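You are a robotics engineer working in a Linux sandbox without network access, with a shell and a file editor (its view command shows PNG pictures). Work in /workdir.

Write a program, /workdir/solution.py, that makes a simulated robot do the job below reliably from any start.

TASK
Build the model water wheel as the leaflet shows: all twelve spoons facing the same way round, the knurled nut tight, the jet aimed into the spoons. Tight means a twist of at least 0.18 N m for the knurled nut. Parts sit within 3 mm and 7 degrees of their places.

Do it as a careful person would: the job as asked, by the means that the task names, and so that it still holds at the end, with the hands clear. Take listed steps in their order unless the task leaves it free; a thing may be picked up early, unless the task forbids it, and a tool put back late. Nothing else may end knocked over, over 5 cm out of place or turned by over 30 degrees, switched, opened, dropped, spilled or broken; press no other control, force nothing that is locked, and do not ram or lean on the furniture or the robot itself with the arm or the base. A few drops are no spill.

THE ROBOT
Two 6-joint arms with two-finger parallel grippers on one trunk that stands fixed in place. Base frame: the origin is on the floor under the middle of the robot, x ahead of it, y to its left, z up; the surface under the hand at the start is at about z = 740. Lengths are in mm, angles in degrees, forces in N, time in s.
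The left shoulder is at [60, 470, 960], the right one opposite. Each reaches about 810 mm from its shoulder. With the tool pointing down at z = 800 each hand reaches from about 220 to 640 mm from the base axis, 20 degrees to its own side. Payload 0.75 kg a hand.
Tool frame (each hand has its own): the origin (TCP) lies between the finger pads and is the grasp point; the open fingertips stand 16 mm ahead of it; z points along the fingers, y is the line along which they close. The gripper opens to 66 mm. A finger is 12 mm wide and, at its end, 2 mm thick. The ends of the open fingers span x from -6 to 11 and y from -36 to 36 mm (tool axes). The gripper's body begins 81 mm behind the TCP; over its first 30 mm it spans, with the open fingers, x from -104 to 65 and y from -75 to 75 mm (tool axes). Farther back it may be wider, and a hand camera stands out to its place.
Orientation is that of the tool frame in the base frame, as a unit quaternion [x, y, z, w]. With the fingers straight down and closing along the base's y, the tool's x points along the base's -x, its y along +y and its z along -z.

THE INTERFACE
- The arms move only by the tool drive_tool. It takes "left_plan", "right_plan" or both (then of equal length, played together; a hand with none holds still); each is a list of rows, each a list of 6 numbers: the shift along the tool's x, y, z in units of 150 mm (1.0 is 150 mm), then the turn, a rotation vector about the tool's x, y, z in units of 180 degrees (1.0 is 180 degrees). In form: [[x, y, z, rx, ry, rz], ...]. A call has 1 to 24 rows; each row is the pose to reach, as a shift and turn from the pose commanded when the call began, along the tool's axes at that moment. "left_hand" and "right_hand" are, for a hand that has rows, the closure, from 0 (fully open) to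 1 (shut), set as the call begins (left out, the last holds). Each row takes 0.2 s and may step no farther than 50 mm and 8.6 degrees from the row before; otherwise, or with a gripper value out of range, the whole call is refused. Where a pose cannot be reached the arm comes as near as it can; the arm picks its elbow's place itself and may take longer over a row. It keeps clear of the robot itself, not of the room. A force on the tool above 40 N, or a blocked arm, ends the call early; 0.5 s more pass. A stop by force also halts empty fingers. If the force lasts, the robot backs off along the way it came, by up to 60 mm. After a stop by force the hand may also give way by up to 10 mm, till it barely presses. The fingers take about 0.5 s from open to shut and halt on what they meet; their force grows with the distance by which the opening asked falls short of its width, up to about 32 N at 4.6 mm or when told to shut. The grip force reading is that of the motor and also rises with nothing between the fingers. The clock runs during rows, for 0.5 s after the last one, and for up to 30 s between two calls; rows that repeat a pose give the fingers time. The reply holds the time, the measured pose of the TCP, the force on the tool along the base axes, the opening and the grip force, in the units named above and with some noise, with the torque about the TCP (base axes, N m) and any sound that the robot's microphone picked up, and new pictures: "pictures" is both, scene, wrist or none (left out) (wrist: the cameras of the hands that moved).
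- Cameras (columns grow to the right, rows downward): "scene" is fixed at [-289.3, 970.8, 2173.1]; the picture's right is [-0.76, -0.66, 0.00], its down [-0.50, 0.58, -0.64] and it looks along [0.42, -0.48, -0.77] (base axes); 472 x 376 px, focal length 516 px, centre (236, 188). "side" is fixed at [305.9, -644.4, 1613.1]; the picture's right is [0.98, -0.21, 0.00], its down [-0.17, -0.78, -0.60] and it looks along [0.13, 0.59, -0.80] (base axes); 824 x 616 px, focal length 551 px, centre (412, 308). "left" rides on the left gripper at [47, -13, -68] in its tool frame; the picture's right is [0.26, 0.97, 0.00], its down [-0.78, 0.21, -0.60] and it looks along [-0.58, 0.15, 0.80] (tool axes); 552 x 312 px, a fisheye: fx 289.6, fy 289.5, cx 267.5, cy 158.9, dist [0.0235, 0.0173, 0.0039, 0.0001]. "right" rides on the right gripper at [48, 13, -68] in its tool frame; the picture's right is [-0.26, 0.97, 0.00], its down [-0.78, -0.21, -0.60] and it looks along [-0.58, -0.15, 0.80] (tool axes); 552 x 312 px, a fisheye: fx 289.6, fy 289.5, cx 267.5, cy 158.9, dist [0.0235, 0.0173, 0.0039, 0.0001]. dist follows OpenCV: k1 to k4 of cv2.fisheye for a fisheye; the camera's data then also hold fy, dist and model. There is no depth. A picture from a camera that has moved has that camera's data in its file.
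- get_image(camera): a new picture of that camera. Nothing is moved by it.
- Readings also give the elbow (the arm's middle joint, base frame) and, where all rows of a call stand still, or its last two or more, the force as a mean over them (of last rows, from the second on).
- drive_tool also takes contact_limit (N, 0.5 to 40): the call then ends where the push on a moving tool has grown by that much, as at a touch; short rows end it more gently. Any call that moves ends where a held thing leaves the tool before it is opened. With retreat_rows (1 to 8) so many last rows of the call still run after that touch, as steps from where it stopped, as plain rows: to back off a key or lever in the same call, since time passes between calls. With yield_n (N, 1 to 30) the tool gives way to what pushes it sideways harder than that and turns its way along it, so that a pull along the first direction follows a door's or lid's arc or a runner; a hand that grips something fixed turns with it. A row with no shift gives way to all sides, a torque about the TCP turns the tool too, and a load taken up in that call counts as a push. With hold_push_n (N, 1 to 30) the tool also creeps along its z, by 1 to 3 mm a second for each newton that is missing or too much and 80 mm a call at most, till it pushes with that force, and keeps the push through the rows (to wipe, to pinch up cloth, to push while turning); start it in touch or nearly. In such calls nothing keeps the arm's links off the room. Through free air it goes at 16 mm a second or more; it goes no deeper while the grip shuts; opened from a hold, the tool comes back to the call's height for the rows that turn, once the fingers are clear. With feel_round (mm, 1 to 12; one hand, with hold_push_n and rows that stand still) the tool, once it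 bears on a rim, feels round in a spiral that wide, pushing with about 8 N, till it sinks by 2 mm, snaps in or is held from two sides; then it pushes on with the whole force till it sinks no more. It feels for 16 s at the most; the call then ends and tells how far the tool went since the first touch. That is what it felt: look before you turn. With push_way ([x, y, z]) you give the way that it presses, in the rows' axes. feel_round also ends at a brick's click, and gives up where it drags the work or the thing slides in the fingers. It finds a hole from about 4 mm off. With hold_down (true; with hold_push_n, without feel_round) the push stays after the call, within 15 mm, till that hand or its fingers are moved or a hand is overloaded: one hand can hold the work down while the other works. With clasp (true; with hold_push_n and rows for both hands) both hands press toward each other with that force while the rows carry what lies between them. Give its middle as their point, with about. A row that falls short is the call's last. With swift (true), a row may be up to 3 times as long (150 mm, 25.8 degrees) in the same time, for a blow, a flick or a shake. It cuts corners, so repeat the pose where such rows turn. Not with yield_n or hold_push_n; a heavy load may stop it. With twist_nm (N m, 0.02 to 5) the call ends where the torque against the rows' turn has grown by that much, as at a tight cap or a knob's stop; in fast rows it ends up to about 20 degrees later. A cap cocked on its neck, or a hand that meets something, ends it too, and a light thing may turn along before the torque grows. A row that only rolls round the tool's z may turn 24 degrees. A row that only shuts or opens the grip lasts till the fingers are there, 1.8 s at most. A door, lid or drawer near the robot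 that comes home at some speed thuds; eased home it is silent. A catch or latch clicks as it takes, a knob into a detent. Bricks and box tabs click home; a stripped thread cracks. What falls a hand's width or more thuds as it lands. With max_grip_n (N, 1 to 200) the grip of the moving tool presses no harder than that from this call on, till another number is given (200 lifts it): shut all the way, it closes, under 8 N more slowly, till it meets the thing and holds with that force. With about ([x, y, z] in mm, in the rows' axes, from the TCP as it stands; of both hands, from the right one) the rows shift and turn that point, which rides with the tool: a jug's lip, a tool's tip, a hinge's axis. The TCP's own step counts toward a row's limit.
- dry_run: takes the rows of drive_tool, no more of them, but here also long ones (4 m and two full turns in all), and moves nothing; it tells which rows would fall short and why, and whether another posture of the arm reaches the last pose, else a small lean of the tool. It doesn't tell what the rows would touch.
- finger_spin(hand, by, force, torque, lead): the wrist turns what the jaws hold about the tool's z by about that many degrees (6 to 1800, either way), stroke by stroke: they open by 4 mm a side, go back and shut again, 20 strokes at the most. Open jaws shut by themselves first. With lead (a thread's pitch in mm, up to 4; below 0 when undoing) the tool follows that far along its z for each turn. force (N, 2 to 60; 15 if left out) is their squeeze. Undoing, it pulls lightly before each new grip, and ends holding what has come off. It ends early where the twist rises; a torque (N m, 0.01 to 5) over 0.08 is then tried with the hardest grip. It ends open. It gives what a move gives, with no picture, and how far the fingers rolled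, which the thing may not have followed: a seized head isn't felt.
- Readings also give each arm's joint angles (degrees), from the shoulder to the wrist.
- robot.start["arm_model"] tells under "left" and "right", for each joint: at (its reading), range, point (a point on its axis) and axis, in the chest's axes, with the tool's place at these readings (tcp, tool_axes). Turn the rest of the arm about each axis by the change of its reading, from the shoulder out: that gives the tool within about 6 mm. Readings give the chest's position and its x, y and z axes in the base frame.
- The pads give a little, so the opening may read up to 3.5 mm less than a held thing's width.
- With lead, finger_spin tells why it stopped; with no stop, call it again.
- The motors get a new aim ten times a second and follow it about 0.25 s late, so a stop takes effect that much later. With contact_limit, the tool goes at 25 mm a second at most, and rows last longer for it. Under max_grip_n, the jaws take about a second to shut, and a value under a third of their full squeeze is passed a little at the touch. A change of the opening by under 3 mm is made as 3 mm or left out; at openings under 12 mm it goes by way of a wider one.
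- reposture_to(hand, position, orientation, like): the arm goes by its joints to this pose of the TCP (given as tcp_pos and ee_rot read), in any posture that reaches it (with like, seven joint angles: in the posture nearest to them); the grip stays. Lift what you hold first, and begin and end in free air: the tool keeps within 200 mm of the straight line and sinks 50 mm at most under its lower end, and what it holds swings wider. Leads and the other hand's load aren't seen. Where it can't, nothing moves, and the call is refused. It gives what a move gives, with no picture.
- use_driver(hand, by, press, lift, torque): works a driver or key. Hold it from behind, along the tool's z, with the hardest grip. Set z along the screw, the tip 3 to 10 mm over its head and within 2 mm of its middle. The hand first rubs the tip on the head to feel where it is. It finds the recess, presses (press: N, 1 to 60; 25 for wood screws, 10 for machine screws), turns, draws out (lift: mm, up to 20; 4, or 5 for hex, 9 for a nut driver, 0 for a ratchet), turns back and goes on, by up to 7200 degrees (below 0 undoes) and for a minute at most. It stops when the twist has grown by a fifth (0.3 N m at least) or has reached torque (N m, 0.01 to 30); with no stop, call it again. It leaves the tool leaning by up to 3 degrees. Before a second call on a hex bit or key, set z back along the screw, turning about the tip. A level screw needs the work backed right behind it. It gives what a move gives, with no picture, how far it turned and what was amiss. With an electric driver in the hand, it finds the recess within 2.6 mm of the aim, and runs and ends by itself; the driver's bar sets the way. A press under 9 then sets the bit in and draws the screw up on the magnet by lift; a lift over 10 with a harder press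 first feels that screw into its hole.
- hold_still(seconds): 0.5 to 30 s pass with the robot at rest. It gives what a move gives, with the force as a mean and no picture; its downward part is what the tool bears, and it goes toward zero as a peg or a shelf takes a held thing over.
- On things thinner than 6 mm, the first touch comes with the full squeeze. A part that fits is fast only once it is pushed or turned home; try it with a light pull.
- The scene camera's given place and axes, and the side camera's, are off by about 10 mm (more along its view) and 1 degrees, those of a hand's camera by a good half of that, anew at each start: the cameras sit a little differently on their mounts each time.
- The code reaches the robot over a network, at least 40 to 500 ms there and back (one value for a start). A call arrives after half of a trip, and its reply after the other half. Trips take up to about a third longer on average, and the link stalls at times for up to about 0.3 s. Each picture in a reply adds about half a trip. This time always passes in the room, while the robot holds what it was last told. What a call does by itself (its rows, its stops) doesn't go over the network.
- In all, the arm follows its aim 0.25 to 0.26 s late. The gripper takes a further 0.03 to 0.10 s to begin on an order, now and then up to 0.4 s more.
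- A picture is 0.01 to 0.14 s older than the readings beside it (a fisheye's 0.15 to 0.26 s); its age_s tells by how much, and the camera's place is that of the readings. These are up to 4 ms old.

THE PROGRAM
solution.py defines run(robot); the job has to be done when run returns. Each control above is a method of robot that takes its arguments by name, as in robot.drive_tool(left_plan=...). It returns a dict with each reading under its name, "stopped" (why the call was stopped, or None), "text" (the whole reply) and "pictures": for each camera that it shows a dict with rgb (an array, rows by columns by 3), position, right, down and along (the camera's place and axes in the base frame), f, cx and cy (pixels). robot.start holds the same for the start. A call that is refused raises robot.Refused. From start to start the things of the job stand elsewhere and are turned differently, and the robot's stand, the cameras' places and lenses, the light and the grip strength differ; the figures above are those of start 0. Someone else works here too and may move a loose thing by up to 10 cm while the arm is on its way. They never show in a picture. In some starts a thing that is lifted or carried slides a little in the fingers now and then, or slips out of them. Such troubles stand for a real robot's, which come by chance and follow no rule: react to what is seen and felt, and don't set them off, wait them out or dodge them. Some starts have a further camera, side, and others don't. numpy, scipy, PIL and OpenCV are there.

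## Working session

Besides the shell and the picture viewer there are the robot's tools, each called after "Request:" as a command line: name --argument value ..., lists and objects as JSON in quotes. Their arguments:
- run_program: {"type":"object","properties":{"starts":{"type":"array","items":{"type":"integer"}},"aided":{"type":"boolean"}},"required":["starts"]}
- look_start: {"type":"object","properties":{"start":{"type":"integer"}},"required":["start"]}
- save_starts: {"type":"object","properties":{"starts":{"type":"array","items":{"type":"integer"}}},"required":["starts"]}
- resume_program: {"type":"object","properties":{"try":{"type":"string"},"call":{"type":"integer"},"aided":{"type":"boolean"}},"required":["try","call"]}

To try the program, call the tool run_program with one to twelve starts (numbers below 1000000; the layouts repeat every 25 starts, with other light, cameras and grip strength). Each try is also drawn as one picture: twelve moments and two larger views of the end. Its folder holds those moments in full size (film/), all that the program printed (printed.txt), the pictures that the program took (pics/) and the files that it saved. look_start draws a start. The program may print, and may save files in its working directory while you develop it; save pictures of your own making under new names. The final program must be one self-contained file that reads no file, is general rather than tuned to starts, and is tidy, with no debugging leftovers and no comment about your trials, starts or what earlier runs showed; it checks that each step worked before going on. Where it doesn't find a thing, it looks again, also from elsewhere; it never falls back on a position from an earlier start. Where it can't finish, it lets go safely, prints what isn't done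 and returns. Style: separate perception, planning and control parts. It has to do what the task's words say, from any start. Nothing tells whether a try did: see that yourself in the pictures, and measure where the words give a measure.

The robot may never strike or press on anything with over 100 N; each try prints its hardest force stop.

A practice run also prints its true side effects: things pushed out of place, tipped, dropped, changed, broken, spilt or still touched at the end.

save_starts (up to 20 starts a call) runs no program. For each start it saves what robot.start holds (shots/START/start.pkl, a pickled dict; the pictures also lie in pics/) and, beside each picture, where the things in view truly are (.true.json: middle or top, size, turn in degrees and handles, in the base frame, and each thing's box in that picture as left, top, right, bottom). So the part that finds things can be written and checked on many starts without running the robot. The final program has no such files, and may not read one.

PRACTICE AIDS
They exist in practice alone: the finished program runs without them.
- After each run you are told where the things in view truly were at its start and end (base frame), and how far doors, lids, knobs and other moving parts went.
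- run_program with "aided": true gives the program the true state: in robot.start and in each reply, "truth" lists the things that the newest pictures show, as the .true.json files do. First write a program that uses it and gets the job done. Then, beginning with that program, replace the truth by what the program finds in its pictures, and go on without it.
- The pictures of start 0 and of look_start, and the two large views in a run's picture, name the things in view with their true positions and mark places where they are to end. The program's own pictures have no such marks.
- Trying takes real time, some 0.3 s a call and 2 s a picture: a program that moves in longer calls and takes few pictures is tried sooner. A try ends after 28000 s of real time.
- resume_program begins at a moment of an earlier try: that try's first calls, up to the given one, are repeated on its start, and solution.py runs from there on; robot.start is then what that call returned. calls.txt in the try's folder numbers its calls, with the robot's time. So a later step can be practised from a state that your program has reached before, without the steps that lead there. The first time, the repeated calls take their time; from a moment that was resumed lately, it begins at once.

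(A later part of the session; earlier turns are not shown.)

```bash
cd /workdir; cat src/64_plan.py
```

```text
# ----------------------------------------------------------------------------------------------------------------
# Planning: which hand takes a part how, and passes it on where
# ----------------------------------------------------------------------------------------------------------------

OTHER = {LEFT: RIGHT, RIGHT: LEFT}
STAND_OFF, LIFT, HOVER = 30.0, 30.0, 14.0
PASS_COST, SHORTLIST = 4.0, 24
LEAST_ROOM, TIGHT_ROOM = 1.8, 0.3
MOST_DRAW, DRAG_LENGTH = 42.0, 25.0

# Where hands may meet: the cost, x and y from the axle, and the height over the table.
MEETING_PLACES = ((0, -90, 170, 90), (0.3, -90, 170, 130), (0.6, -130, 110, 130), (1, -120, -150, 130),
                  (1.5, -130, 0, 170))
ALL_TURNS = np.array([nudge(np.r_[0, 0, 0, turn])
                      for turn in Rotation.random(1500, np.random.default_rng(0)).as_rotvec(degrees=True)])

# A hand and its grip; meeting is the pose at which it gets the part from the other hand.
Hold = namedtuple('Hold', 'side grip meeting askew', defaults=(None, STRAIGHT))
Way = namedtuple('Way', 'cost holds')
Stroke = namedtuple('Stroke', 'cost side grip headings')
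Drag = namedtuple('Drag', 'cost side tool move')


def backed(tool, times=1):
    return tool @ shift(0, 0, -times * STAND_OFF)


def arrival(part, hold):
    """The pose of the tool at which the fingers shut on a part."""
    return part.pose @ hold.grip.pose @ hold.askew


def reach_costs(calibration, *poses):
    """The cost of postures; each of the sets of poses has to be within reach."""
    joints = [calibration.rough_joints(some) for some in poses]
    room = np.min([joint_room(some) for some in joints], 0)
    elbow, twist = np.nan_to_num(joints[0][..., 2]), np.nan_to_num(joints[0][..., 3])
    costs = 3 * np.exp(-np.maximum(room, 0) / 7) + 2 * np.exp((LEAST_JOINTS[2] - elbow) / 25) + (twist / 90) ** 2
    return np.where(room > 2, costs, np.inf)


def squeeze_costs(room, least=LEAST_ROOM):
    return np.where(room > least, 4 * np.exp((least - np.maximum(room, least)) / 1.5), np.inf)


@cache
def swept_points(width, gap):
    return np.r_[approach_points(gap), finger_points(width)].astype(np.float32)


# Where room is tight, the sloping backs of the fingers may rub by so much, for each of the swept points.
RUB = np.clip(abs(swept_points(0, 0)[:, 1]) - 1.4, 0, 2.5) * (swept_points(0, 0)[:, 2] > 0)


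def grip_points(grips):
    """For each grip, the points (in the part's frame) that the hand takes up as it comes and shuts."""
    return np.array([apply(grip.pose, swept_points(grip.width, grip.gap)) for grip in grips], np.float32)


@cache
def askew_grips(shape):
    """For each way of coming askew, the grips of a shape as the hand then comes, with what that costs."""
    found = []
    for askew in ASKEW:
        grips = [grip._replace(pose=grip.pose @ askew) for grip in grips_of(shape)]
        room = shape.distances(grip_points([grip._replace(width=grip.gap) for grip in grips])).min(1)
        extras = squeeze_costs(room, TIGHT_ROOM) + np.linalg.norm(step_of(askew)[3:]) / 20
        found.append([grip._replace(cost=grip.cost + extra) for grip, extra in zip(grips, extras)])
    return found


def shortlist(costs, count=SHORTLIST):
    return [k for k in np.argsort(costs)[:count] if np.isfinite(costs[k])]


def cheapest(ways):
    return sorted(ways, key=lambda way: way.cost)


def pair_costs(grip, others):
    """How hard it is for two hands to have a part at once, the one by this grip and the other by each of those."""
    costs = np.full(len(others), np.inf)
    apart = [k for k, other in enumerate(others) if angle_between(grip.pose[:3, 2], other.pose[:3, 2]) > 55]
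    if apart:
        hand = hand_things(grip.pose, grip.gap) + hand_things(grip.pose, grip.width)[1:]
        costs[apart] = squeeze_costs(distances_to(hand, grip_points([others[k] for k in apart])).min(1), 2.0)
    return costs


def joined(heads, tails):
    """For each way of one hold, the best of the tails to which it can pass the part."""
    found = []
    for side in OTHER:
        own = [way for way in heads if way.holds[0].side == side]
        fitting = [way for way in tails if way.holds[0].side != side][:SHORTLIST]
        if own and fitting:
            grips = [way.holds[0].grip for way in own]
            costs = np.array([tail.cost + pair_costs(tail.holds[0].grip, grips) for tail in fitting])
            found += [Way(way.cost + PASS_COST + costs[best, k], way.holds + fitting[best].holds)
                      for k, (way, best) in enumerate(zip(own, costs.argmin(0))) if np.isfinite(costs[best, k])]
    return cheapest(found)


class Planner:
    """Finds the ways by which parts get from where they are into their seats.

    tried holds the poses of the tool at which it has reached for a part. If one is still there, that did not work.
    """

    def __init__(self, scene, calibrations):
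        self.scene, self.calibrations, self.tried = scene, calibrations, []

    def repeat_costs(self, tools):
        apart = (tools[:, None] @ shift(PINCH) - np.reshape(self.tried, (-1, 4, 4)) @ shift(PINCH)) / [0.5, 0.5, 0.5, 8]
        return 6 * np.exp(-np.square(apart).sum((2, 3))).sum(1)

    def room_costs(self, poses, grips, things, least=LEAST_ROOM, rub=0.0):
        """For the hand with each grip on the part at each pose. It may come close to what is under it."""
        if not len(grips):
            return np.zeros(0)
        room = self.scene.room(apply_each(poses, grip_points(grips)) + 1.3 * UP, things)
        return squeeze_costs((room + rub).min(1), least)

    def pick_costs(self, side, part, grips, others, tight=False):
        tools = part.pose @ np.array([grip.pose for grip in grips])
        costs = reach_costs(self.calibrations[side], tools, backed(tools), shift(0, 0, LIFT) @ tools)
        costs += [grip.cost for grip in grips] + 2 * (1 + tools[:, 2, 2]) + 12 * tight * abs(tools[:, 2, 1])
        costs += self.repeat_costs(tools)
        costs[tools[:, 2, 2] > -0.4] = np.inf
        some = np.flatnonzero(np.isfinite(costs))
        least, rub = (TIGHT_ROOM, RUB) if tight else (LEAST_ROOM, 0.0)
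        costs[some] += self.room_costs(part.pose, [grips[k] for k in some], others, least, rub)
        return costs

    def picks(self, part, sides, tight):
        """The ways of one hold by which a part can be taken from where it lies, with good room or tight."""
        grips, others, ways = grips_of(part.shape), self.scene.without(part), []
        for side in sides:
            costs = np.array([self.pick_costs(side, part, some, others, tight)
                              for some in (askew_grips(part.shape) if tight else [grips])])
            ways += [Way(cost, (Hold(side, grip, askew=ASKEW[k] if tight else STRAIGHT),))
                     for grip, cost, k in zip(grips, costs.min(0), costs.argmin(0)) if np.isfinite(cost)]
        return cheapest(ways)

    def drag_move(self, part):
        """The level move of a part, through free room, after most of which it is clearly easier to take; or None."""
        others, points = self.scene.without(part), apply(part.pose, part.shape.outline) + 3 * UP
        least = min(self.scene.room(points, others).min() - 0.5, 1)

        def is_free(move):
            way = points + np.outer([0.15, 0.4, 0.65, 0.9], move)[:, None]
            return (self.scene.room(way, others).min() > least and self.scene.on_table(way).all()
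                    and unrest(part.at(shift(move) @ part.pose), others) < unrest(part, others) + 0.05)

        def cost(move):
            moved, flat = part.at(shift(0.6 * move) @ part.pose), points * [1, 1, 0] + (points[:, 2].min() + 3) * UP
            picks = np.concatenate([self.pick_costs(side, moved, grips_of(part.shape), others) for side in OTHER])
            return np.minimum(np.sort(picks)[:4], 10).mean() - min(distances_to(others, flat + 0.6 * move).min(), 8)

        best = min(filter(is_free, np.c_[circle(DRAG_LENGTH, 12), np.zeros(12)]), key=cost, default=None)
        return best if best is not None and cost(best) < cost(np.zeros(3)) - 2 else None

    def drag(self, part):
        """How shut fingertips, pressed on the middle of a part, can draw it to where it can be gripped; or None."""
        move = None if self.scene.on_wheel(part) else self.drag_move(part)
        if move is None:
            return None
        points = apply(part.pose, part.shape.points)
        weights = np.exp((points - part.centre)[:, 2] - np.linalg.norm((points - part.centre)[:, :2], axis=1) / 2)
        ridge = np.r_[np.average(points[:, :2], 0, weights), points[weights.argmax(), 2]]
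        tools = np.array([shift(ridge - 1.5 * unit(move)) @ grip.pose for grip in PRESS_GRIPS])
        hands = apply_each(tools, approach_points(0)) + 2 * UP
        room = self.scene.room(np.array([hands, hands + move]), self.scene.without(part)).min((0, 2))
        common = squeeze_costs(room, 1.0) + self.repeat_costs(tools) + [grip.cost for grip in PRESS_GRIPS]
        common += 3 * abs(tools[:, :3, 0] @ part.pose[:3, 0]) * (part.shape is SPOON)
        found = []
        for side in OTHER:
            costs = common + reach_costs(self.calibrations[side], tools, backed(tools), shift(move) @ tools)
            found += [Drag(costs[k], side, tools[k], move) for k in shortlist(costs, 1)]
        return min(found, key=lambda item: item.cost, default=None)

    def in_turn(self, parts):
        """Some loose parts: those on the wheel first, then the easiest to take; those last on which another lies."""
        def cost(part):
            above = apply(part.pose, part.shape.outline) + np.multiply.outer([4, 9, 16, 25], UP)[:, None]
            covered = distances_to([other for other in parts if other is not part], above).min() < 0.5
            ease = min([way.cost for way in self.picks(part, OTHER, False)], default=50)
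            return ease + 200 * covered - 100 * self.scene.on_wheel(part)
        return sorted(parts, key=cost)

    def goal_costs(self, side, shape, grips, goals):
        """For each goal and grip, the cost of the arm's postures while it seats the part."""
        tools = goals[:, None] @ np.array([grip.pose for grip in grips])
        hovering = shift(0, 0, seat_of(shape).entry + HOVER) @ tools
        costs = reach_costs(self.calibrations[side], tools, hovering, backed(tools))
        costs[tools[..., 2, 2] > -0.45] = np.inf
        camera_low = np.maximum(-tools[..., 2, 0], 0)
        costs += [root_cost(grip) for grip in grips] if shape is SPOON else 8 * camera_low
        some = np.isfinite(costs)
        costs[some] += np.maximum(0, 12 - self.scene.off_leaflet(apply_each(tools[some], PALM.corners)).min(-1))
        return costs

    def nearest_goal(self, side, joints, shape, grip, goals):
        """The number of the goal that suits a grip, and the arm's present joints, best."""
        lengths = travel(joints, self.calibrations[side].rough_joints(goals @ grip.pose))
        return np.argmin(self.goal_costs(side, shape, [grip], goals)[:, 0] + np.nan_to_num(lengths) / 250)

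    def seated(self, ways, shape, goals, things, least=LEAST_ROOM):
        """Those of some ways of one hold that can end in a seat (taken or not), with that added to their costs."""
        found, things = [], [thing for thing in things if thing not in self.scene.seated(shape)]
        for side in OTHER:
            own = [way for way in ways if way.holds[0].side == side]
            if own:
                costs = self.goal_costs(side, shape, [way.holds[0].grip for way in own], goals)
                best, costs = costs.argmin(0), costs.min(0)
                some = np.flatnonzero(np.isfinite(costs))
                costs[some] += self.room_costs(goals[best[some]], [own[k].holds[0].grip for k in some], things, least)
                found += [Way(way.cost + cost, way.holds) for way, cost in zip(own, costs) if np.isfinite(cost)]
        return cheapest(found)

    def meeting(self, shape, grips, things):
        """The cost of the best pose of a part at which the hands can have it by these grips (by side), and the pose."""
        stand = self.scene.stand
        middle = np.mean([apply(grip.pose, PINCH) for grip in grips.values()], 0)
        points = np.concatenate([apply(grip.pose, hand_points(grip.gap)) for grip in grips.values()] + [shape.outline])
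        best = (np.inf, None)
        for extra, x, y, height in MEETING_PLACES:
            if extra < best[0] - 1:
                place = shift(max(stand.place[0] + x, 340), stand.place[1] + y, TABLE + height)
                poses = place @ ALL_TURNS @ shift(-middle)
                costs = sum((reach_costs(self.calibrations[side], poses @ grip.pose, poses @ backed(grip.pose, 2))
                             for side, grip in grips.items()), extra)
                some = np.array(shortlist(costs, 16), int)
                for k in some[self.scene.room(apply_each(poses[some], points), things).min(1) > ROUTE_ROOM][:1]:
                    best = min(best, (costs[k], poses[k]), key=lambda item: item[0])
        return best

    def met(self, way, shape, things):
        """The way with a place for each of its passes."""
        cost, holds = way.cost, way.holds[:1]
        for giver, taker in zip(way.holds, way.holds[1:]):
            extra, pose = self.meeting(shape, {giver.side: giver.grip, taker.side: taker.grip}, things)
            cost, holds = cost + 0.5 * extra, holds + (taker._replace(meeting=pose),)
        return Way(cost, holds)

    def way(self, shape, firsts, goals, things, least=LEAST_ROOM):
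        """The best way from one of the first holds to one of the goals, with up to two passes; or None."""
        if not len(goals):
            return None
        found, tails = self.seated(firsts, shape, goals, things, least)[:1], None
        spare = [Way(grip.cost, (Hold(side, grip),)) for side in OTHER for grip in grips_of(shape)]
        for passes in (1, 2):
            if not firsts or found and found[0].cost < firsts[0].cost + passes * (PASS_COST + 2):
                break
            tails = self.seated(spare, shape, goals, things) if tails is None else joined(spare, tails)
            met = (self.met(way, shape, things) for way in joined(firsts, tails)[:SHORTLIST])
            found = cheapest(found + list(itertools.islice((way for way in met if np.isfinite(way.cost)), 3)))
        return found[0] if found else None

    def way_from_table(self, part, goals, sides=tuple(OTHER)):
        things = self.scene.without(part)
        ways = (self.way(part.shape, self.picks(part, sides, tight), goals, things) for tight in (False, True))
        return next(filter(None, ways), None)

    def way_from_hand(self, side, shape, grip, goals):
        return self.way(shape, [Way(0.0, (Hold(side, grip),))], goals, self.scene.things, least=-1.0)

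    def stroke(self, side, grips, frame, things, most):
        """The grip, and the headings from first to last, of a long clockwise turn of a frame about its z; or None."""
        step, calibration = 5, self.calibrations[side]
        headings = np.arange(720, 0, -step)
        turns = frame @ np.array([rz(angle) for angle in headings[:360 // step]])
        found = []
        for grip in grips:
            joints = calibration.rough_joints(turns @ grip.pose)
            costs = reach_costs(calibration, turns @ grip.pose, turns @ backed(grip.pose))
            free = (joint_room(joints) > 6) & (abs(joints - np.roll(joints, 1, 0)).max(1) < 3 * step)
            free[free] = self.scene.room(apply_each(turns[free] @ grip.pose, hand_points(grip.gap)), things).min(1) > 9
            costs[~free] = np.inf
            for count in range(7, most // step + 2, 6):
                means = np.lib.stride_tricks.sliding_window_view(np.tile(costs, 2), count).mean(1)[:len(turns)]
                first = means.argmin()
                cost = means[first] + grip.cost - count * step / 30
                found += [Stroke(cost, side, grip, headings[first:first + count])] if np.isfinite(cost) else []
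        return min(found, key=lambda stroke: stroke.cost, default=None)

    def wheel_turn(self, hold, slots, free):
        """By how many slots the wheel should be turned (anticlockwise), for a hold to get at its free slots."""
        costs = self.goal_costs(hold.side, SPOON, [hold.grip], slots)[:, 0]
        handy = costs < costs.min() + 1.2
        if handy[free].any():
            return 0
        return max(range(-SLOTS // 2, SLOTS // 2),
                   key=lambda count: (handy & np.roll(free, count)).sum() - abs(count) / 9)

    def steadyings(self, side):
        """The best grips by which a hand can keep the wheel from turning, each with its cost and its spoon."""
        grips = pinches(shift(32, 0, 0) @ rx(180), STEM_WIDTH, (-45, -55), (1.0,))
        found = []
        for spoon in self.scene.seated(SPOON):
            tools = spoon.pose @ np.array([grip.pose for grip in grips])
            costs = (reach_costs(self.calibrations[side], tools, backed(tools))
                     + self.room_costs(spoon.pose, grips, self.scene.without(spoon)))
            found += [(cost, spoon, grip) for cost, grip in zip(costs, grips) if np.isfinite(cost)]
        return sorted(found, key=lambda item: item[0])[:12]

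    def tightening(self, nut):
        """The best stroke to turn the nut, with the spoon and the grip by which the other hand holds; or None."""
        found = []
        for side in OTHER:
            for cost, spoon, grip in self.steadyings(OTHER[side]):
                holder = hand_things(spoon.pose @ grip.pose, grip.gap)
                stroke = self.stroke(side, NUT_GRIPS, shift(nut.place), holder, 120)
                found += [(stroke.cost + 0.4 * cost, stroke, spoon, grip)] if stroke else []
        return min(found, key=lambda item: item[0])[1:] if found else None

    def stand_shift(self, stand, home):
        """The shift of the stand, not far from its home, after which a hand will get at the socket; or None."""
        ways = [Way(0.0, (Hold(side, grip),)) for side in OTHER for grip in grips_of(NOZZLE)]

        def cost(move):
            pose = shift(move) @ stand.pose
            wheel = Thing(WHEEL, pose @ seat_of(HUB).poses[0])
            found = self.seated(ways, NOZZLE, pose @ seat_of(NOZZLE).poses, [stand.at(pose), wheel], TIGHT_ROOM)
            return found[0].cost if found else np.inf

        moves = [home + apply(rz(veer), [-MOST_DRAW, 0, 0]) - stand.place for veer in range(-20, 21, 10)]
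        moves = [move for move in moves if np.linalg.norm(move) < MOST_DRAW + 5
                 and distances_to(self.scene.without(stand), apply(stand.pose, STAND.outline) + move).min() > 2]
        best = min(moves, key=cost, default=None)
        return best if moves and cost(np.zeros(3)) > cost(best) + 3 else None

    def free_spots(self, radius):
        """Flat spots on the table or on a mat, with so much free room round them."""
        (x0, y0), (x1, y1) = self.scene.bounds + [[radius + 30], [-radius - 30]]
        spots = np.mgrid[x0:x1:12, y0:y1:12, TABLE:TABLE + MAT + 1:MAT].reshape(3, -1).T
        rings = np.array([np.c_[circle(share * radius), np.full(24, 6)] for share in (0, 0.4, 0.75, 1)])
        room = self.scene.room(spots[:, None, None] + rings, self.scene.things)
        return spots[(room > 4).all((1, 2)) & (room[:, :-1] < 8).all((1, 2))]

    def resting_pose(self, side, load, points):
        """A pose of the tool at which its load lies low on a free, flat spot; or None. The points are those of both."""
        turns = ALL_TURNS[ALL_TURNS[:, 2, 2] < -0.4] @ shift(-load.centre)
        lows = apply_each(turns, points)[..., 2].min(1)
        handy = SHOULDERS[side] + [380, 100 * INWARD[side], 0]
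        spots = [(np.linalg.norm((spot - handy)[:2]) - 4 * margin, spot)
                 for margin in (0, 25) for spot in self.free_spots(load.shape.radius + margin)]
        for _, spot in sorted(spots, key=lambda item: item[0])[:60]:
            poses = np.array([shift(spot - low * UP) for low in lows]) @ turns
            for k in shortlist(reach_costs(self.calibrations[side], poses, backed(poses)) - lows / 2, 8):
                if self.scene.room(apply(poses[k], points) + 4 * UP, self.scene.things).min() > 2:
                    return poses[k]
        return None
```

```bash
cd /workdir; cat src/35_robot.py src/38_scene.py; cat dev/main.py; cat dev/ed.py; cat dev/go.sh
```

```text
# ----------------------------------------------------------------------------------------------------------------
# The robot
# ----------------------------------------------------------------------------------------------------------------

LEFT, RIGHT = 'left', 'right'
INWARD = {LEFT: -1, RIGHT: 1}
SHOULDERS = {LEFT: np.array([60.0, 470.0, 960.0]), RIGHT: np.array([60.0, -470.0, 960.0])}
ELBOW, FOREARM, HAND = np.array([60.0, 0.0, 300.0]), 300.0, 199.8
LEAST_JOINTS = np.array([-110.0, -85.0, 28.0, -125.0, 13.0, -173.0])
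MOST_JOINTS = np.array([110.0, 69.5, 165.0, 125.0, 120.0, 173.0])
JOINT_SLACK = np.array([10.0, 1.5, 9.0, 10.0, 5.0, 2.0])
JOINT_AXES = np.array([2, 1, 1, 2, 1, 2])
FULL_GAP = 66.0


def joint_frames(side, joints):
    """The frames of the six joints, each after its turn, and that of the tool."""
    frames = [shift(SHOULDERS[side]) @ rz(joints[0])]
    for link in (ry(joints[1]), shift(ELBOW) @ ry(joints[2]), shift(0, 0, FOREARM) @ rz(joints[3]), ry(joints[4]),
                 rz(joints[5]), shift(0, 0, HAND)):
        frames.append(frames[-1] @ link)
    return np.array(frames)


def tool_pose(side, joints):
    return joint_frames(side, joints)[-1]


def solve_joints(side, poses):
    """The joint angles for poses of the tool, with the elbow up and the wrist bent down; NaN where it is too far."""
    wrist = poses[..., :3, 3] - HAND * poses[..., :3, 2] - SHOULDERS[side]
    upper, crook = np.linalg.norm(ELBOW), np.arctan2(ELBOW[0], ELBOW[2])
    cosine = (dot(wrist, wrist) - upper ** 2 - FOREARM ** 2) / (2 * upper * FOREARM)
    bend = np.arccos(np.where(abs(cosine) <= 1, cosine, np.nan))
    swing = np.arctan2(wrist[..., 1], wrist[..., 0])
    lift = (np.arctan2(np.hypot(wrist[..., 0], wrist[..., 1]), wrist[..., 2])
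            - np.arctan2(FOREARM * np.sin(bend), upper + FOREARM * cosine))
    level = np.stack([np.cos(swing), np.sin(swing), 0 * swing], -1)
    along = level * np.sin(lift + bend)[..., None] + UP * np.cos(lift + bend)[..., None]
    sideways = cross(UP, level)
    turn = np.stack([cross(sideways, along), sideways, along], -2) @ poses[..., :3, :3]
    return np.degrees(np.stack([swing, lift - crook, bend + crook, np.arctan2(turn[..., 1, 2], turn[..., 0, 2]),
                                np.arccos(np.clip(turn[..., 2, 2], -1, 1)),
                                np.arctan2(turn[..., 2, 1], -turn[..., 2, 0])], -1))


def joint_room(joints, slack=0.0):
    """How far the joints are from the ends of the ranges that are planned with, or from some slack beyond."""
    return np.nan_to_num((np.minimum(joints - LEAST_JOINTS, MOST_JOINTS - joints) + slack).min(-1), nan=-180.0)


def weight_torques(side, joints, load=0.0):
    """The torques (N m) that the arm's own weight and a load (kg) put on its joints."""
    frames = joint_frames(side, joints)
    axes, torques = frames[np.arange(6), :3, JOINT_AXES], np.zeros(6)
    for link, mass, centre in ((1, 0.8, ELBOW / 2), (2, 0.7, (0, 0, 170)), (4, 0.15, (0, 0, 45)),
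                               (5, 0.65, (-12, 0, 100)), (5, load, (0, 0, HAND + 15))):
        levers = apply(frames[link], centre) - frames[:link + 1, :3, 3]
        torques[:link + 1] -= 9.81e-3 * mass * cross(axes[:link + 1], levers)[:, 2]
    return torques


def sag_and_friction(side, joints, load):
    """How far (degrees) the joints hang below their commands, and how far friction holds them back."""
    torques = weight_torques(side, joints, load)
    return (np.array([0, 0.22, -0.1, 0, 0, 0]) + [0, 0.175, 0.12, 0.8, 0.6, 0] * torques,
            np.array([0.16, 0.55, 0.25, 0.14, 0.26, 0.18]) + [0, 0.095, 0.05, 0, 0, 0] * abs(torques))


def pointing(bearing, lean, roll):
    """The tool's orientation: down, leaning out along a bearing, and rolled about its own z."""
    return rz(bearing) @ ry(180 - lean) @ rz(roll)


def bearing_of(side, point):
    return heading(point - SHOULDERS[side])


FINGER_SECTIONS = np.array([(15.15, -1.43, 8.59, 0.16, 1.39), (-36, -20.1, 18.42, 5.4, 25), (-47, -25, 28.5, 6, 28),
                            (-62, -29, 29, 6, 28.5), (-81, -24, 24, 6, 28.5)])
FINGER = Shape('finger', [loft(FINGER_SECTIONS)])
FINGER_END = Shape('finger', [loft(FINGER_SECTIONS[:2], 2.0)], 0.5)
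PALM = Shape('palm', [block(56, 150, -115, -81, spacing=14), block(80, 70, -200, -115, spacing=16),
                      block(45, 54, -115, -56, 43, spacing=12), block(80, 54, -135, -81, -64, spacing=14)], 3.0)
ARM_LINK = Shape('forearm', [block(70, 80, 0, FOREARM + 30, spacing=25)], 5.0)


def finger_ring(z, count=4):
    """Points round a finger at one height."""
    a, b, c, d = (np.interp(-z, -FINGER_SECTIONS[:, 0], bound) for bound in FINGER_SECTIONS.T[1:])
    along = np.linspace(a, b, count)
    return np.c_[np.r_[along, b, along[::-1], a], np.repeat([c, (c + d) / 2, d, (c + d) / 2], [count, 1, count, 1]),
                 np.full(2 * count + 2, z)]


FINGER_RINGS = np.array([finger_ring(z)
                         for z in (15.1, 12, 9, 5, 1, -4, -9, -15, -21, -28, -36, -42, -47, -55, -62, -72)])
FINGER_POINTS = FINGER_RINGS.reshape(-1, 3)
FINGER_SLABS = np.concatenate([FINGER_RINGS[:-2], FINGER_RINGS[1:-1]], 1)


def finger_poses(gap):
    """Where the two fingers are in the tool's frame; the second is the mirror image of the first."""
    return shift(0, gap / 2, 0), np.diag([1.0, -1.0, 1.0, 1.0]) @ shift(0, gap / 2, 0)


def finger_points(gap):
    return np.concatenate([apply(pose, FINGER_POINTS) for pose in finger_poses(gap)])
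# ----------------------------------------------------------------------------------------------------------------
# The scene
# ----------------------------------------------------------------------------------------------------------------

# The part of the table that the arms reach, and the top edge of the counter at its right end; from the mats' middle.
TABLE_EDGES = np.array([[-215.0, -612.0], [400.0, 612.0]])
COUNTER_SIDE, COUNTER_TOP = -630.0, 880.0


class Trouble(Exception):
    """A step did not go as it should."""


class Astray(Trouble):
    """A thing is not where the scene has it."""

    def __init__(self, thing, message):
        super().__init__(message)
        self.thing = thing


class Thing:
    """A shape at a pose.

    merit says how well the pictures bore it out, base is the thing on which it is seated, and riders are things
    (in its own frame) that are taken as one with it.
    """

    def __init__(self, shape, pose, base=None, riders=()):
        self.shape, self.pose, self.base, self.riders, self.merit = shape, pose, base, riders, 1.0

    def at(self, pose):
        return Thing(self.shape, pose, riders=self.riders)

    def pieces(self):
        return [self] + [rider.at(self.pose @ rider.pose) for rider in self.riders]

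    @property
    def place(self):
        return self.pose[:3, 3]

    @property
    def centre(self):
        return apply(self.pose, self.shape.centre)


def distances_to(things, points):
    """How far points are from the nearest of the things, up to FIELD_REACH."""
    flat = points.reshape(-1, 3)
    gaps, (x, y, z) = np.full(len(flat), FIELD_REACH), np.ascontiguousarray(flat.T)
    for thing in things:
        centre = thing.centre
        reach = abs(thing.pose[:3, :3]) @ (thing.shape.high - thing.shape.low) / 2 + FIELD_REACH
        near = np.flatnonzero(abs(z - centre[2]) < reach[2])
        near = near[(abs(x[near] - centre[0]) < reach[0]) & (abs(y[near] - centre[1]) < reach[1])]
        if len(near):
            gaps[near] = np.minimum(gaps[near], thing.shape.distances(apply(inverse(thing.pose), flat[near])))
    return gaps.reshape(points.shape[:-1])


class Scene:
    """What is known of the table. Till it has been surveyed, the hands stay above all that may be on it.

    middle is the point between the two mats, and leaflet is the pose of the leaflet's foot.
    """

    def __init__(self):
        self.things = []
        self.floor = TABLE + AXLE_TOP + 5
        self.middle, self.leaflet = np.array([400.0, -40.0]), shift(575, -40, TABLE)

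    def furnish(self, rack, tray, stand, leaflet):
        self.things += [rack, tray, stand]
        self.floor, self.middle, self.leaflet = TABLE, (rack.place + tray.place)[:2] / 2, leaflet.pose

    @property
    def bounds(self):
        return self.middle + TABLE_EDGES

    @property
    def stand(self):
        return self.all(STAND)[0]

    def all(self, shape):
        return [thing for thing in self.things if thing.shape is shape]

    def loose(self, shape):
        return [thing for thing in self.all(shape) if thing.base is None]

    def seated(self, shape):
        return [thing for thing in self.all(shape) if thing.base is not None]

    def without(self, *things):
        return [thing for thing in self.things if thing not in things]

    def at_place(self, shape, pose):
        """The things of a shape, seated or loose, that take up the place of one at a pose."""
        centre = apply(pose, shape.centre)
        return [thing for thing in self.all(shape) if np.linalg.norm(thing.centre - centre) < 15]

    def set_place(self, shape, pose, *things):
        """Notes what things of a shape there are at a place."""
        self.things[:] = self.without(*self.at_place(shape, pose)) + list(things)

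    def on_table(self, points):
        low, high = self.bounds + [[15], [-15]]
        return ((low < points[..., :2]) & (points[..., :2] < high)).all(-1)

    def on_wheel(self, thing):
        offset = thing.centre - self.stand.place
        return np.linalg.norm(offset[:2]) < 110 and offset[2] > BOSS_TOP

    def borne_by(self, base):
        """All that is seated on a thing, or on what is seated on it."""
        own = [thing for thing in self.things if thing.base is base]
        return own + [thing for one in own for thing in self.borne_by(one)]

    def laden(self, base):
        """A copy of a thing, with all that it bears as its riders."""
        riders = [thing.at(inverse(base.pose) @ thing.pose) for thing in self.borne_by(base)]
        return Thing(base.shape, base.pose, riders=riders)

    def move(self, base, pose):
        """Moves a thing, and all that it bears."""
        move = pose @ inverse(base.pose)
        for thing in self.borne_by(base):
            thing.pose = move @ thing.pose
        base.pose = pose

    def move_base(self, base, pose):
        """Moves the stand, or the hub and the stand with it."""
        self.move(self.stand, shift(pose[:3, 3] - base.place) @ self.stand.pose)
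        self.move(base, pose)

    def off_leaflet(self, points):
        """How far points are from the space in which the leaflet leans."""
        local = apply(inverse(self.leaflet @ LEAFLET_FACE), points)
        return np.maximum(-local[..., 0], abs(local[..., 1]) - LEAFLET_WIDTH / 2) - 6

    def room(self, points, things):
        """How far points are from the furniture, the robot's body, the leaflet and some things."""
        x, y, z = np.moveaxis(points, -1, 0)
        beside = y - self.middle[1] - COUNTER_SIDE
        counter = np.maximum(beside, z - COUNTER_TOP + np.minimum(beside + 60, 0))
        platform = np.maximum(x - 196, z - 848)
        shoulders = np.maximum.reduce([x - 174, abs(abs(y) - SHOULDERS[LEFT][1]) - 112, z - 915])
        fixtures = np.minimum.reduce([z - self.floor, counter, platform, shoulders, self.off_leaflet(points)])
        return np.minimum(fixtures, distances_to(things, points))
"""dev runner: the real Job with logging, snapshots, checkpoints. RESUME='run_dir/ck_x.pkl' resumes."""
from lib import *
import lib, copyreg, traceback, resource
def _shape(name,k): return [v for v in vars(lib).values() if isinstance(v,Shape) and v.name==name][k]
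def _red(sh):
    same=[v for v in vars(lib).values() if isinstance(v,Shape) and v.name==sh.name]; return _shape,(sh.name,[id(v) for v in same].index(id(sh)))
copyreg.pickle(Shape,_red)
View.__getstate__=lambda s:{**s.__dict__,'tensors':{},'rgb':None,'free':None}
View.__copy__=lambda s:(lambda v:(v.__dict__.update(s.__dict__),v)[1])(View.__new__(View))
from t9 import wdesc
class Spy:
    def __init__(s,r): s.r=r; s.start=r.start; s.n=0; s.last=r.start; s.seen=None
    def __getstate__(s): return {'n':s.n}
    def __setstate__(s,d): s.__dict__.update(d)
    def __getattr__(s,name):
        if name.startswith('__') or name=='r': raise AttributeError(name)
        if name=='Refused': return s.r.Refused
        def f(**k):
            rep=getattr(s.r,name)(**k); s.n+=1; s.last=rep; s.seen=rep.get('truth') or s.seen
            for w in ('thud','crack','click'):
                if w in rep['text']: log('SOUND',w)
            return rep
        return f
S=[None]
def log(*a):
    with open('log.txt','a') as f: print(S[0].n if S[0] else 0,*[np.round(x,1) if isinstance(x,np.ndarray) else f'{x:.2f}' if isinstance(x,float) else x for x in a],file=f)
def patch(owner,name):
    def deco(f):
        old=getattr(owner,name); setattr(owner,name,lambda *a,**k:f(old,*a,**k))
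    return deco
def caller(skip=('<lambda>','_')):
    return [f.name for f in traceback.extract_stack()[:-1] if '/src/' in f.filename and f.name not in ('<genexpr>','<listcomp>')][-1]
@patch(Arm,'view_of')
def _(old,s,reply):
    v=old(s,reply); v.n=S[0].n; return v
DEPTH=[0]
def record(tag,views,thing,f,others,t,extra='',sd=None):
    st=np.r_[f.centre-thing.centre,step_between(thing.pose,f.pose)[3:]]
    log(' ',tag,thing.shape.name,views[-1].calibration.side[0],len(views),'m',float(f.merit),st,extra,f'{time.process_time()-t:.1f}s')
    if not glob.glob(f'o{S[0].n:04d}_{tag}_{thing.shape.name}*'): cv2.imwrite(f'o{S[0].n:04d}_{tag}_{thing.shape.name}.jpg',overlay(views[-1],f.pieces(),1.5,[o for o in others if o is not thing]),[1,80])
    with open('refits.pkl','ab') as o: pickle.dump((S[0].n,tag,views,thing,sd,list(others),None,f),o)
def deep(old,*a,**k):
    DEPTH[0]+=1
    try: return old(*a,**k)
    finally: DEPTH[0]-=1
LAST=[None]
@patch(lib,'refit')
def _(old,views,thing,sd,others,pivot=None):
    t=time.process_time(); f=old(views,thing,sd,others,pivot); LAST[0]=f
    if not DEPTH[0]: record(caller().replace('refit_',''),views,thing,f,others,t,sd=sd)
    return f
@patch(lib,'refit_loose')
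def _(old,views,part,scene):
    t=time.process_time(); f=deep(old,views,part,scene); record('loose',views,part,f,scene.without(part),t); return f
@patch(lib,'refit_held')
def _(old,view,shape,grip,others):
    t=time.process_time(); f=deep(old,view,shape,grip,others); bare=copy.copy(view); bare.blinds=[]
    record('held',[bare],Thing(shape,view.tool@inverse(grip.pose)),f,others,t,f'gap {view.gap:.1f}',sd=grip); return f
@patch(lib,'either_way')
def _(old,views,part,fit,others):
    t=time.process_time(); top=not DEPTH[0]; f,lead=deep(old,views,part,fit,others); LAST[0]=lead
    if top: record('offered',views,part,f,others,t,f'lead {lead:.0f}')
    return f,lead
@patch(lib,'refit_seated')
def _(old,views,shape,goal,scene):
    t=time.process_time(); f,lead=deep(old,views,shape,goal,scene); record('seated',views,Thing(shape,goal),f,scene.without(*scene.at_place(shape,goal)),t,f'lead {LAST[0]:.0f}'+' OFF'*bool(lead==-np.inf)); return f,lead
@patch(lib,'refit_base')
def _(old,views,base,scene):
    t=time.process_time(); p=deep(old,views,base,scene); f=LAST[0]
    if p is not None: m=f.merit; f=f.at(p); f.merit=m
    record('base',views,base.at(base.pose),f,scene.without(base),t,'LOST'*(p is None)); return p
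@patch(lib,'refit_mat')
def _(old,views,mat,scene):
    p=deep(old,views,mat,scene)
    if p is not mat.pose: log('! mat',mat.shape.name,step_between(mat.pose,p))
    return p
@patch(lib,'filled_slots')
def _(old,signs,before):
    r=old(signs,before); pic=lambda b:''.join('.X'[int(x)] for x in b)
    if (r!=before).any() or (signs*(2*r-1)<-0.2).any(): log('  CENSUS',pic(before),pic(r),signs)
    return r
@patch(Planner,'way')
def _(old,s,shape,*a,**k):
    t=time.process_time(); w=old(s,shape,*a,**k); log('  way',caller()[4:],wdesc(shape,w),f'{time.process_time()-t:.1f}s'); return w
@patch(Crew,'shut')
def _(old,s,arm,grip,*a):
    try: old(s,arm,grip,*a)
    finally: log('  shut',arm.side[0],'gap',float(arm.gap),'of',grip.width)
@patch(Crew,'reach')
def _(old,s,arm,goal):
    try: old(s,arm,goal)
    finally: log('  reach',step_between(arm.pose,goal))
@patch(Crew,'lower')
def _(old,s,arm,goal,entry):
    follow=arm.follow; out=[]
    def f(aims,*a,**k):
        r=follow(aims,*a,**k); d=apply(inverse(goal),(arm.pose@arm.load.pose)[:3,3]); out.append(('o' if len(aims)>12 else '')+f'{d[0]:.1f},{d[1]:.1f},{(arm.pose@arm.load.pose-goal)[2,3]:.1f}'); return r
    arm.follow=f
    try:
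        ok=old(s,arm,goal,entry)
        return ok
    finally: del arm.follow; log('  lower',' '.join(out))
@patch(Crew,'turn_wheel')
def _(old,s,hub,angle): log('  turn_wheel',angle); return old(s,hub,angle)
@patch(Crew,'draw_stand')
def _(old,s,arm,stand,move):
    p=stand.place.copy(); old(s,arm,stand,move); log('! draw',move,stand.place-p)
@patch(Crew,'drag')
def _(old,s,arm,part,drag):
    follow=arm.follow; out=[]
    def f(aims,*a,**k):
        r=follow(aims,*a,**k); out.append(str(np.round((arm.pose-drag.tool)[:3,3],1))); return r
    arm.follow=f; c=part.centre
    try: old(s,arm,part,drag)
    finally: del arm.follow; log('! drag',arm.side[0],c,drag.move,'cost',float(drag.cost),' '.join(out[2:4]),'->',part.centre-c)
@patch(Crew,'put_down')
def _(old,s,arm): log('  put_down'); return old(s,arm)
@patch(Arm,'twist_about')
def _(old,s,p):
    t=old(s,p); TW.append(f'{t*100:.0f}'); return t
TW=[]
@patch(Job,'check_nut')
def _(old,s,*a):
    g=old(s,*a); log('  nut gap',float(g),'twists',' '.join(TW)); TW.clear(); return g
@patch(lib,'find')
def _(old,views,shape,*a,**k):
    t=time.process_time(); f=old(views,shape,*a,**k); log('  find',shape.name,' '.join(f'{x.merit:.2f}' for x in f),f[0].centre if len(f)==1 else '',f'{time.process_time()-t:.0f}s'); return f
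@patch(Job,'choose')
def _(old,s,shape,*a):
    part,way=old(s,shape,*a); log('  chose',shape.name,part.centre); return part,way
@patch(Job,'recover')
def _(old,s,trouble,**k):
    log('TROUBLE',trouble,*([] if isinstance(trouble,Trouble) else ['EXC']+traceback.format_exception(trouble)[-3:]))
    if S[0] and S[0].seen: pickle.dump(S[0].seen,open(f'truth{S[0].n}.pkl','wb'))
    return old(s,trouble,**k)
def start(robot,resume=None,upto=99,spoons=13):
    skip=False
    if resume:
        job,spy,index=pickle.load(open('/workdir/runs/'+resume,'rb')); spy.r=robot; spy.start=spy.last=robot.start; spy.seen=None
    else: spy=Spy(robot); job=Job(spy); index=0
    job.planner.__dict__.setdefault('tried',[]); job.__dict__.setdefault('surveys',1)
    S[0]=spy; steps=job.steps(); t0=time.time()
    for k,(name,step) in list(enumerate(steps))[index:upto]:
        if 3<k<17 and (skip or k-3>spoons): continue
        log('STEP',k,name,f'{time.time()-t0:.0f}s')
        try: ok=job.persist(name,step)
        except Exception: log(traceback.format_exc()); print(traceback.format_exc()[-600:]); ok=False
        skip|=not ok
        if not ok:
            log('FAILED',name); print('NOT DONE',name); job.persist(*steps[-1])
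            if k<4: break
        pickle.dump((job,spy,k+1),open(f'ck_{k+1}.pkl','wb'))
    log('END',f'cpu {time.process_time():.0f}s wall {time.time()-t0:.0f}s mem {resource.getrusage(0).ru_maxrss//1024}MB')
def sub(f,a,b,n=1):
    f=__import__('glob').glob('/workdir/src/'+f+'*')[0] if f.isdigit() else '/workdir/'+f; s=open(f).read(); assert s.count(a)>=1,(f,a); assert n==0 or s.count(a)==1,('many',f,a); open(f,'w').write(s.replace(a,b))
def cut(f,a,b,new):
    """replace from the start of a up to the start of b (None: the end)"""
    f=__import__('glob').glob('/workdir/src/'+f+'*')[0] if f.isdigit() else '/workdir/'+f; s=open(f).read(); i=s.index(a); j=len(s) if b is None else s.index(b,i+1); open(f,'w').write(s[:i]+new+s[j:])
#!/bin/bash
# go.sh [resume ck] [upto]
printf "import sys; sys.path[:0]=['/workdir/dev']\nfrom main import start\ndef run(robot): start(robot,%s,%s)\n" "$([ -n "$1" ] && echo "'$1'" || echo None)" "${2:-99}" > /workdir/solution.py
```

```bash
cd /workdir; grep -n "FIELD_REACH =" src/*.py; grep -n "def inverse" -A6 src/10_base.py; cat dev/t64.py; cat dev/t62.py; cat dev/dry.py; cat dev/lg.sh; cat build.py
```

```text
src/20_shapes.py:5:FIELD_REACH = 15.0
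52:def inverse(pose):
53-    out = np.eye(4)
54-    out[:3, :3] = pose[:3, :3].T
55-    out[:3, 3] = -pose[:3, :3].T @ pose[:3, 3]
56-    return out
57-
58-
from rf import *
from scipy.spatial import cKDTree
def loadall(run):
    f=open(f'/workdir/runs/{run}/refits.pkl','rb')
    while True:
        try: yield pickle.load(f)
        except EOFError: return
for d in sorted(glob.glob('/workdir/runs/029*')+glob.glob('/workdir/runs/032*')):
    run=d.split('/')[-1]
    L=[l.split() for l in open(d+'/log.txt') if 'nut gap' in l]
    if len(L)<8: continue
    T=[np.array(l[5:],float).reshape(-1,2)*[1,-1] for l in L[1:10] if float(l[3])>1.9]; m=len(T[0]); T=np.array([t for t in T if len(t)==m])
    R=[r for r in loadall(run) if r[1]=='check_nut'][4]; v=R[2][-1]; c=R[7].place
    mate=cKDTree(apply(v.blinds[0].pose,PALM.skin)); out=[]
    for a in range(0,20*m+1,20):
        P=apply(turn_about(c,rz(-a))@v.tool,PALM.skin); dd=mate.query(P)[0]; out.append(dd.min())
    print(run,len(L),v.calibration.side[0],'lean',int(angle_between(v.tool[:3,2],-UP)),'clear',np.round(out).astype(int),'arm',np.round(T[...,0].mean(0)).astype(int),'mate',np.round(T[...,1].mean(0)).astype(int))
from rf import *
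job,spy,k=pickle.load(open('/workdir/runs/032_start926/ck_21.pkl','rb'))
sc=job.scene; tiles=[]; part=sc.all(NOZZLE)[0]
for n,tag,V,thing,sd,others,pivot,fd in refits('032_start926',lambda n,tag,t:861<=n<=885):
    v=V[-1]; print(n,tag,v.n,'joints',v.joints,'tcp',v.tool[:3,3],'z',v.tool[:3,2],'room',sc.room(apply(v.tool,hand_points(v.gap)),sc.things).min())
    if n in (861,878):
        part.pose=fd.pose
        way=job.planner.way_from_table(part,job.places_for(NOZZLE),['right']); aim=backed(arrival(part,way.holds[0])); print('  aim',aim[:3,3],v.calibration.joints(aim))
    if n in(864,880):
        tiles.append(overlay(v,[fd],1.5)); P=apply(v.tool,PALM.points); print('  palm y min',P[P[:,1].argmin()],'frames',v.calibration.frames(v.joints)[:,:3,3])
cv2.imwrite('../v/a.png',np.hstack(tiles))
"""dry run of the whole Job with an ideal robot and no perception"""
import os; os.chdir('/tmp')
from main import *
import main
OUT=[]; main.log=lambda *a:OUT.append(' '.join(str(np.round(x,1) if isinstance(x,(np.ndarray,float)) else x) for x in a))
class Fake:
    class Refused(Exception): pass
    def __init__(s,C):
        s.cmd={k:shift(330,-300*INWARD[k],1000)@pointing(0,0,0) for k in OTHER}; s.gap={k:66. for k in OTHER}; s.width=dict(s.gap); s.n=s.rows=s.pics=0; s.job=None; s.hits=[]
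        s.start=s.reply(); s.start['pictures']={k:(lambda c:dict(position=c[:3,3],right=c[:3,0],down=c[:3,1],along=c[:3,2]))(s.meas(k)@C[k].mount) for k in OTHER}
    def meas(s,k):
        j=solve_joints(k,s.cmd[k]); m=s.job.arms[k].load.shape.mass if s.job and s.job.arms[k].load else 0; return tool_pose(k,j+sag_and_friction(k,j,m)[0])
    def reply(s):
        s.n+=1; r={'stopped':None,'text':''}
        for k in OTHER:
            p=s.meas(k); r.update({k+'_tcp_pos':p[:3,3],k+'_ee_rot':Rotation.from_matrix(p[:3,:3]).as_quat(),k+'_finger_gap':s.gap[k],k+'_contact_force':[0,0,0],k+'_ft_torque':[0,0,0]})
        return r
    def drive_tool(s,**a):
        for k in OTHER:
            if k+'_plan' in a:
                rows=[s.cmd[k]@nudge(np.array(r)*ROW_UNITS) for r in a[k+'_plan']]; assert len(rows)<=24; s.rows+=len(rows)
                J=solve_joints(k,np.array(rows)); lo=np.array([-175,-104,2,-175,3,-175]); hi=np.array([175,70,178,175,126,175])
                if not np.all((J>lo)&(J<hi)): main.log('!RANGE',k,J.min(0),J.max(0))
                s.cmd[k]=rows[-1]; s.gap[k]=66*(1-a[k+'_hand']) if a[k+'_hand']<1 else s.width[k]
        s.pics+=a.get('pictures')=='wrist'
        return s.reply()
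    def reposture_to(s,hand,position,like,orientation):
        s.cmd[hand]=shift(position); s.cmd[hand][:3,:3]=Rotation.from_quat(orientation).as_matrix(); return s.reply()
    def hold_still(s,seconds): return s.reply()
    def get_image(s,camera): return s.reply()
class V:
    def __init__(s,arm): s.calibration=arm.calibration; s.tool=arm.pose
Arm.view_of=lambda s,r:V(s)
Crew.check_base=Crew.check_part=lambda *a,**k:None
Crew.check_load=lambda *a:True
lib.refit_seated=lambda v,sh,g,s:(Thing(sh,g),np.inf); lib.refit=lambda v,t,*a:t; lib.either_way=lambda v,t,*a:(t,np.inf); lib.refit_square=lambda v,h,s:h.pose
@patch(Crew,'shut')
def _(old,s,arm,grip,*a): arm.robot.width[arm.side]=grip.width; return old(s,arm,grip,*a)
def check_nut(s,nut,view,sunk):
    h=max(apply(inverse(nut.base.pose),nut.place)[2]-sunk,43.85); nut.pose=nut.base.pose@shift(0,0,h); F.tight=h<43.9; return h-43.85
Job.check_nut=check_nut
Arm.twist_about=lambda s,p:F.tight*(0.3 if s.gap>20 else -0.3)
@patch(Crew,'move')
def _(old,s,arm,pose,*a,**k):
    if arm.load is not None and arm.load.shape.mass>0.1 or arm.load is not None and arm.load.shape is COVER:
        r=plan_route(s.scene,arm,arm.calibration.joints(pose),s.obstacles(arm)) or []; P=[arm.joints]+r
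        t=max([angle_between((arm.calibration.tool(j)@arm.load.pose)[:3,2],UP) for a_,b_ in zip(P,P[1:]) for j in np.linspace(a_,b_,20)],default=0)
        if t>20: main.log('!TILT',arm.load.shape.name,round(t))
    return old(s,arm,pose,*a,**k)
@patch(Crew,'drag')
def _(old,s,arm,part,drag): p=part.pose; old(s,arm,part,drag); part.pose=shift(0.7*drag.move)@p
for st in map(int,sys.argv[1:]):
    _,C,sc,P=load_scene(st); F=Fake(C); F.tight=False; job=Job(F); F.job=job; OUT.clear(); t=time.time()
    for k in C: job.arms[k].calibration.errors=C[k].errors
    job.scene.__dict__.update(sc.__dict__); job.stand_home=sc.all(STAND)[0].place.copy(); job.search=lambda *a:False; done=[]; lib.ATTEMPTS=3; lib.print=lambda *a:main.log('!',*a)
    for name,step in job.steps()[1:]:
        main.log('STEP',name,F.n)
        if name=='check the spoons' and len(job.scene.seated(SPOON))<12: continue
        if not job.persist(name,step): main.log('!FAILED',name)
    open(f'/workdir/v/dry{st}.txt','w').write('\n'.join(OUT))
    print(st,f'{time.time()-t:.0f}s calls {F.n} rows {F.rows} pics {F.pics} turns',sum('turn_wheel' in l for l in OUT),'; '.join(dict.fromkeys(l for l in OUT if l[0]=='!'))[:400],flush=True)
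#!/bin/bash
# usage: lg.sh run start from to
awk -v a=$3 -v b=$4 '$1>=a && $1<=b' /workdir/runs/$1_start$2/log.txt | sed -E 's/ [0-9.]+s$//; s/  +/ /g; s/\[ /[/' | cut -c1-${5:-170}
import glob,sys
parts=[open(f).read().strip('\n') for f in sorted(glob.glob('/workdir/src/*.py'))]
open('/workdir/'+(sys.argv[1] if len(sys.argv)>1 else 'solution.py'),'w').write('\n\n\n'.join(parts)+'\n')
```

```bash
cd /workdir; ls runs | tail -30; grep -n "TROUBLE" runs/032_start*/log.txt | cut -c1-170; df -h /workdir | tail -1
```

```text
026_start12
026_start34
027_start42
027_start44
028_start42
028_start44
029_start51
029_start54
029_start57
029_start58
029_start59
029_start61
029_start63
029_start66
029_start69
029_start71
029_start73
029_start74
032_start57
032_start66
032_start75
032_start77
032_start78
032_start80
032_start85
032_start87
032_start89
032_start926
032_start95
032_start97
runs/032_start57/log.txt:193:325 TROUBLE the spoon is not in its place
runs/032_start57/log.txt:224:380 TROUBLE the left arm was stopped: stopped in row 8 (left hand): the held thing left the tool; the commanded pose is now the measured one
runs/032_start57/log.txt:442:800 TROUBLE the pulley is not where it was
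runs/032_start66/log.txt:463:907 TROUBLE the nozzle is not where it was
runs/032_start75/log.txt:138:247 TROUBLE the spoon does not go into its place
runs/032_start75/log.txt:147:265 TROUBLE the spoon does not go into its place
runs/032_start75/log.txt:149:268 TROUBLE the right arm was stopped: stopped in row 14 (right hand): the arm was blocked; the commanded pose is now the measured one
runs/032_start75/log.txt:151:272 TROUBLE the right arm was stopped: stopped in row 5 (right hand): the held thing left the tool; the commanded pose is now the measured on
runs/032_start75/log.txt:168:289 TROUBLE the hub is not where it was
runs/032_start75/log.txt:189:338 TROUBLE the place for the spoon is taken
runs/032_start75/log.txt:232:403 TROUBLE the left arm was stopped: stopped in row 6 (left hand): the held thing left the tool; the commanded pose is now the measured one
runs/032_start75/log.txt:247:441 TROUBLE the left arm was stopped: stopped in row 7 (left hand): the held thing left the tool; the commanded pose is now the measured one
runs/032_start75/log.txt:364:640 TROUBLE the left hand did not get hold
runs/032_start75/log.txt:373:668 TROUBLE something is in the way of the left hand
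runs/032_start75/log.txt:382:696 TROUBLE something is in the way of the left hand
runs/032_start75/log.txt:391:723 TROUBLE something is in the way of the left hand
runs/032_start75/log.txt:400:751 TROUBLE something is in the way of the left hand
runs/032_start75/log.txt:443:834 TROUBLE the left arm was stopped: stopped in row 10 (left hand): the held thing left the tool; the commanded pose is now the measured one
runs/032_start75/log.txt:482:894 TROUBLE the spoon is not in its place
runs/032_start77/log.txt:246:410 TROUBLE the right arm cannot reach that
runs/032_start77/log.txt:255:423 TROUBLE the right arm cannot reach that
runs/032_start77/log.txt:264:434 TROUBLE the right arm cannot reach that
runs/032_start77/log.txt:273:447 TROUBLE the right arm cannot reach that
runs/032_start78/log.txt:358:596 TROUBLE the nut does not go into its place
runs/032_start78/log.txt:424:779 TROUBLE the pulley is not where it was
runs/032_start80/log.txt:226:377 TROUBLE the left hand did not get hold
runs/032_start80/log.txt:260:434 TROUBLE the left hand did not get hold
runs/032_start80/log.txt:268:444 TROUBLE the left hand did not get hold
runs/032_start80/log.txt:274:452 TROUBLE the spoon lies otherwise than it seemed
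runs/032_start80/log.txt:519:901 TROUBLE the nozzle has to be taken anew
runs/032_start85/log.txt:57:117 TROUBLE the hub is not where it was
runs/032_start85/log.txt:234:404 TROUBLE the left arm was stopped: stopped in row 7 (left hand): the held thing left the tool; the commanded pose is now the measured one
runs/032_start85/log.txt:477:869 TROUBLE the right arm was stopped: stopped in row 10 (right hand): the held thing left the tool; the commanded pose is now the measured o
runs/032_start87/log.txt:139:218 TROUBLE the hub is not where it was
runs/032_start87/log.txt:297:502 TROUBLE the spoon does not go into its place
runs/032_start87/log.txt:431:768 TROUBLE the right arm was stopped: stopped in row 10 (right hand): the held thing left the tool; the commanded pose is now the measured o
runs/032_start89/log.txt:17:52 TROUBLE the washer is not where it was
runs/032_start89/log.txt:270:448 TROUBLE the spoon is not where it was
runs/032_start89/log.txt:348:591 TROUBLE the left arm was stopped: stopped in row 1 (right hand): the held thing left the tool; the commanded pose is now the measured one
runs/032_start926/log.txt:92:175 TROUBLE the left arm was stopped: stopped in row 7 (left hand): the held thing left the tool; the commanded pose is now the measured one
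runs/032_start926/log.txt:496:864 TROUBLE the nozzle lies otherwise than it seemed
runs/032_start926/log.txt:497:866 TROUBLE the right arm did not get where it should
runs/032_start926/log.txt:498:868 TROUBLE the right arm did not get where it should
runs/032_start926/log.txt:499:870 TROUBLE the right arm did not get where it should
runs/032_start97/log.txt:251:454 TROUBLE the spoon is not where it was
runs/032_start97/log.txt:354:630 TROUBLE the spoon has to be taken anew
runs/032_start97/log.txt:358:635 TROUBLE the spoon is not where it was
runs/032_start97/log.txt:473:872 TROUBLE the right arm was stopped: stopped in row 6 (right hand): the held thing left the tool; the commanded pose is now the measured on
runs/032_start97/log.txt:476:906 TROUBLE something is in the way of the left hand
runs/032_start97/log.txt:486:950 TROUBLE the right arm did not get where it should
/dev/vda        252G  8.6G   73G  11% /
```

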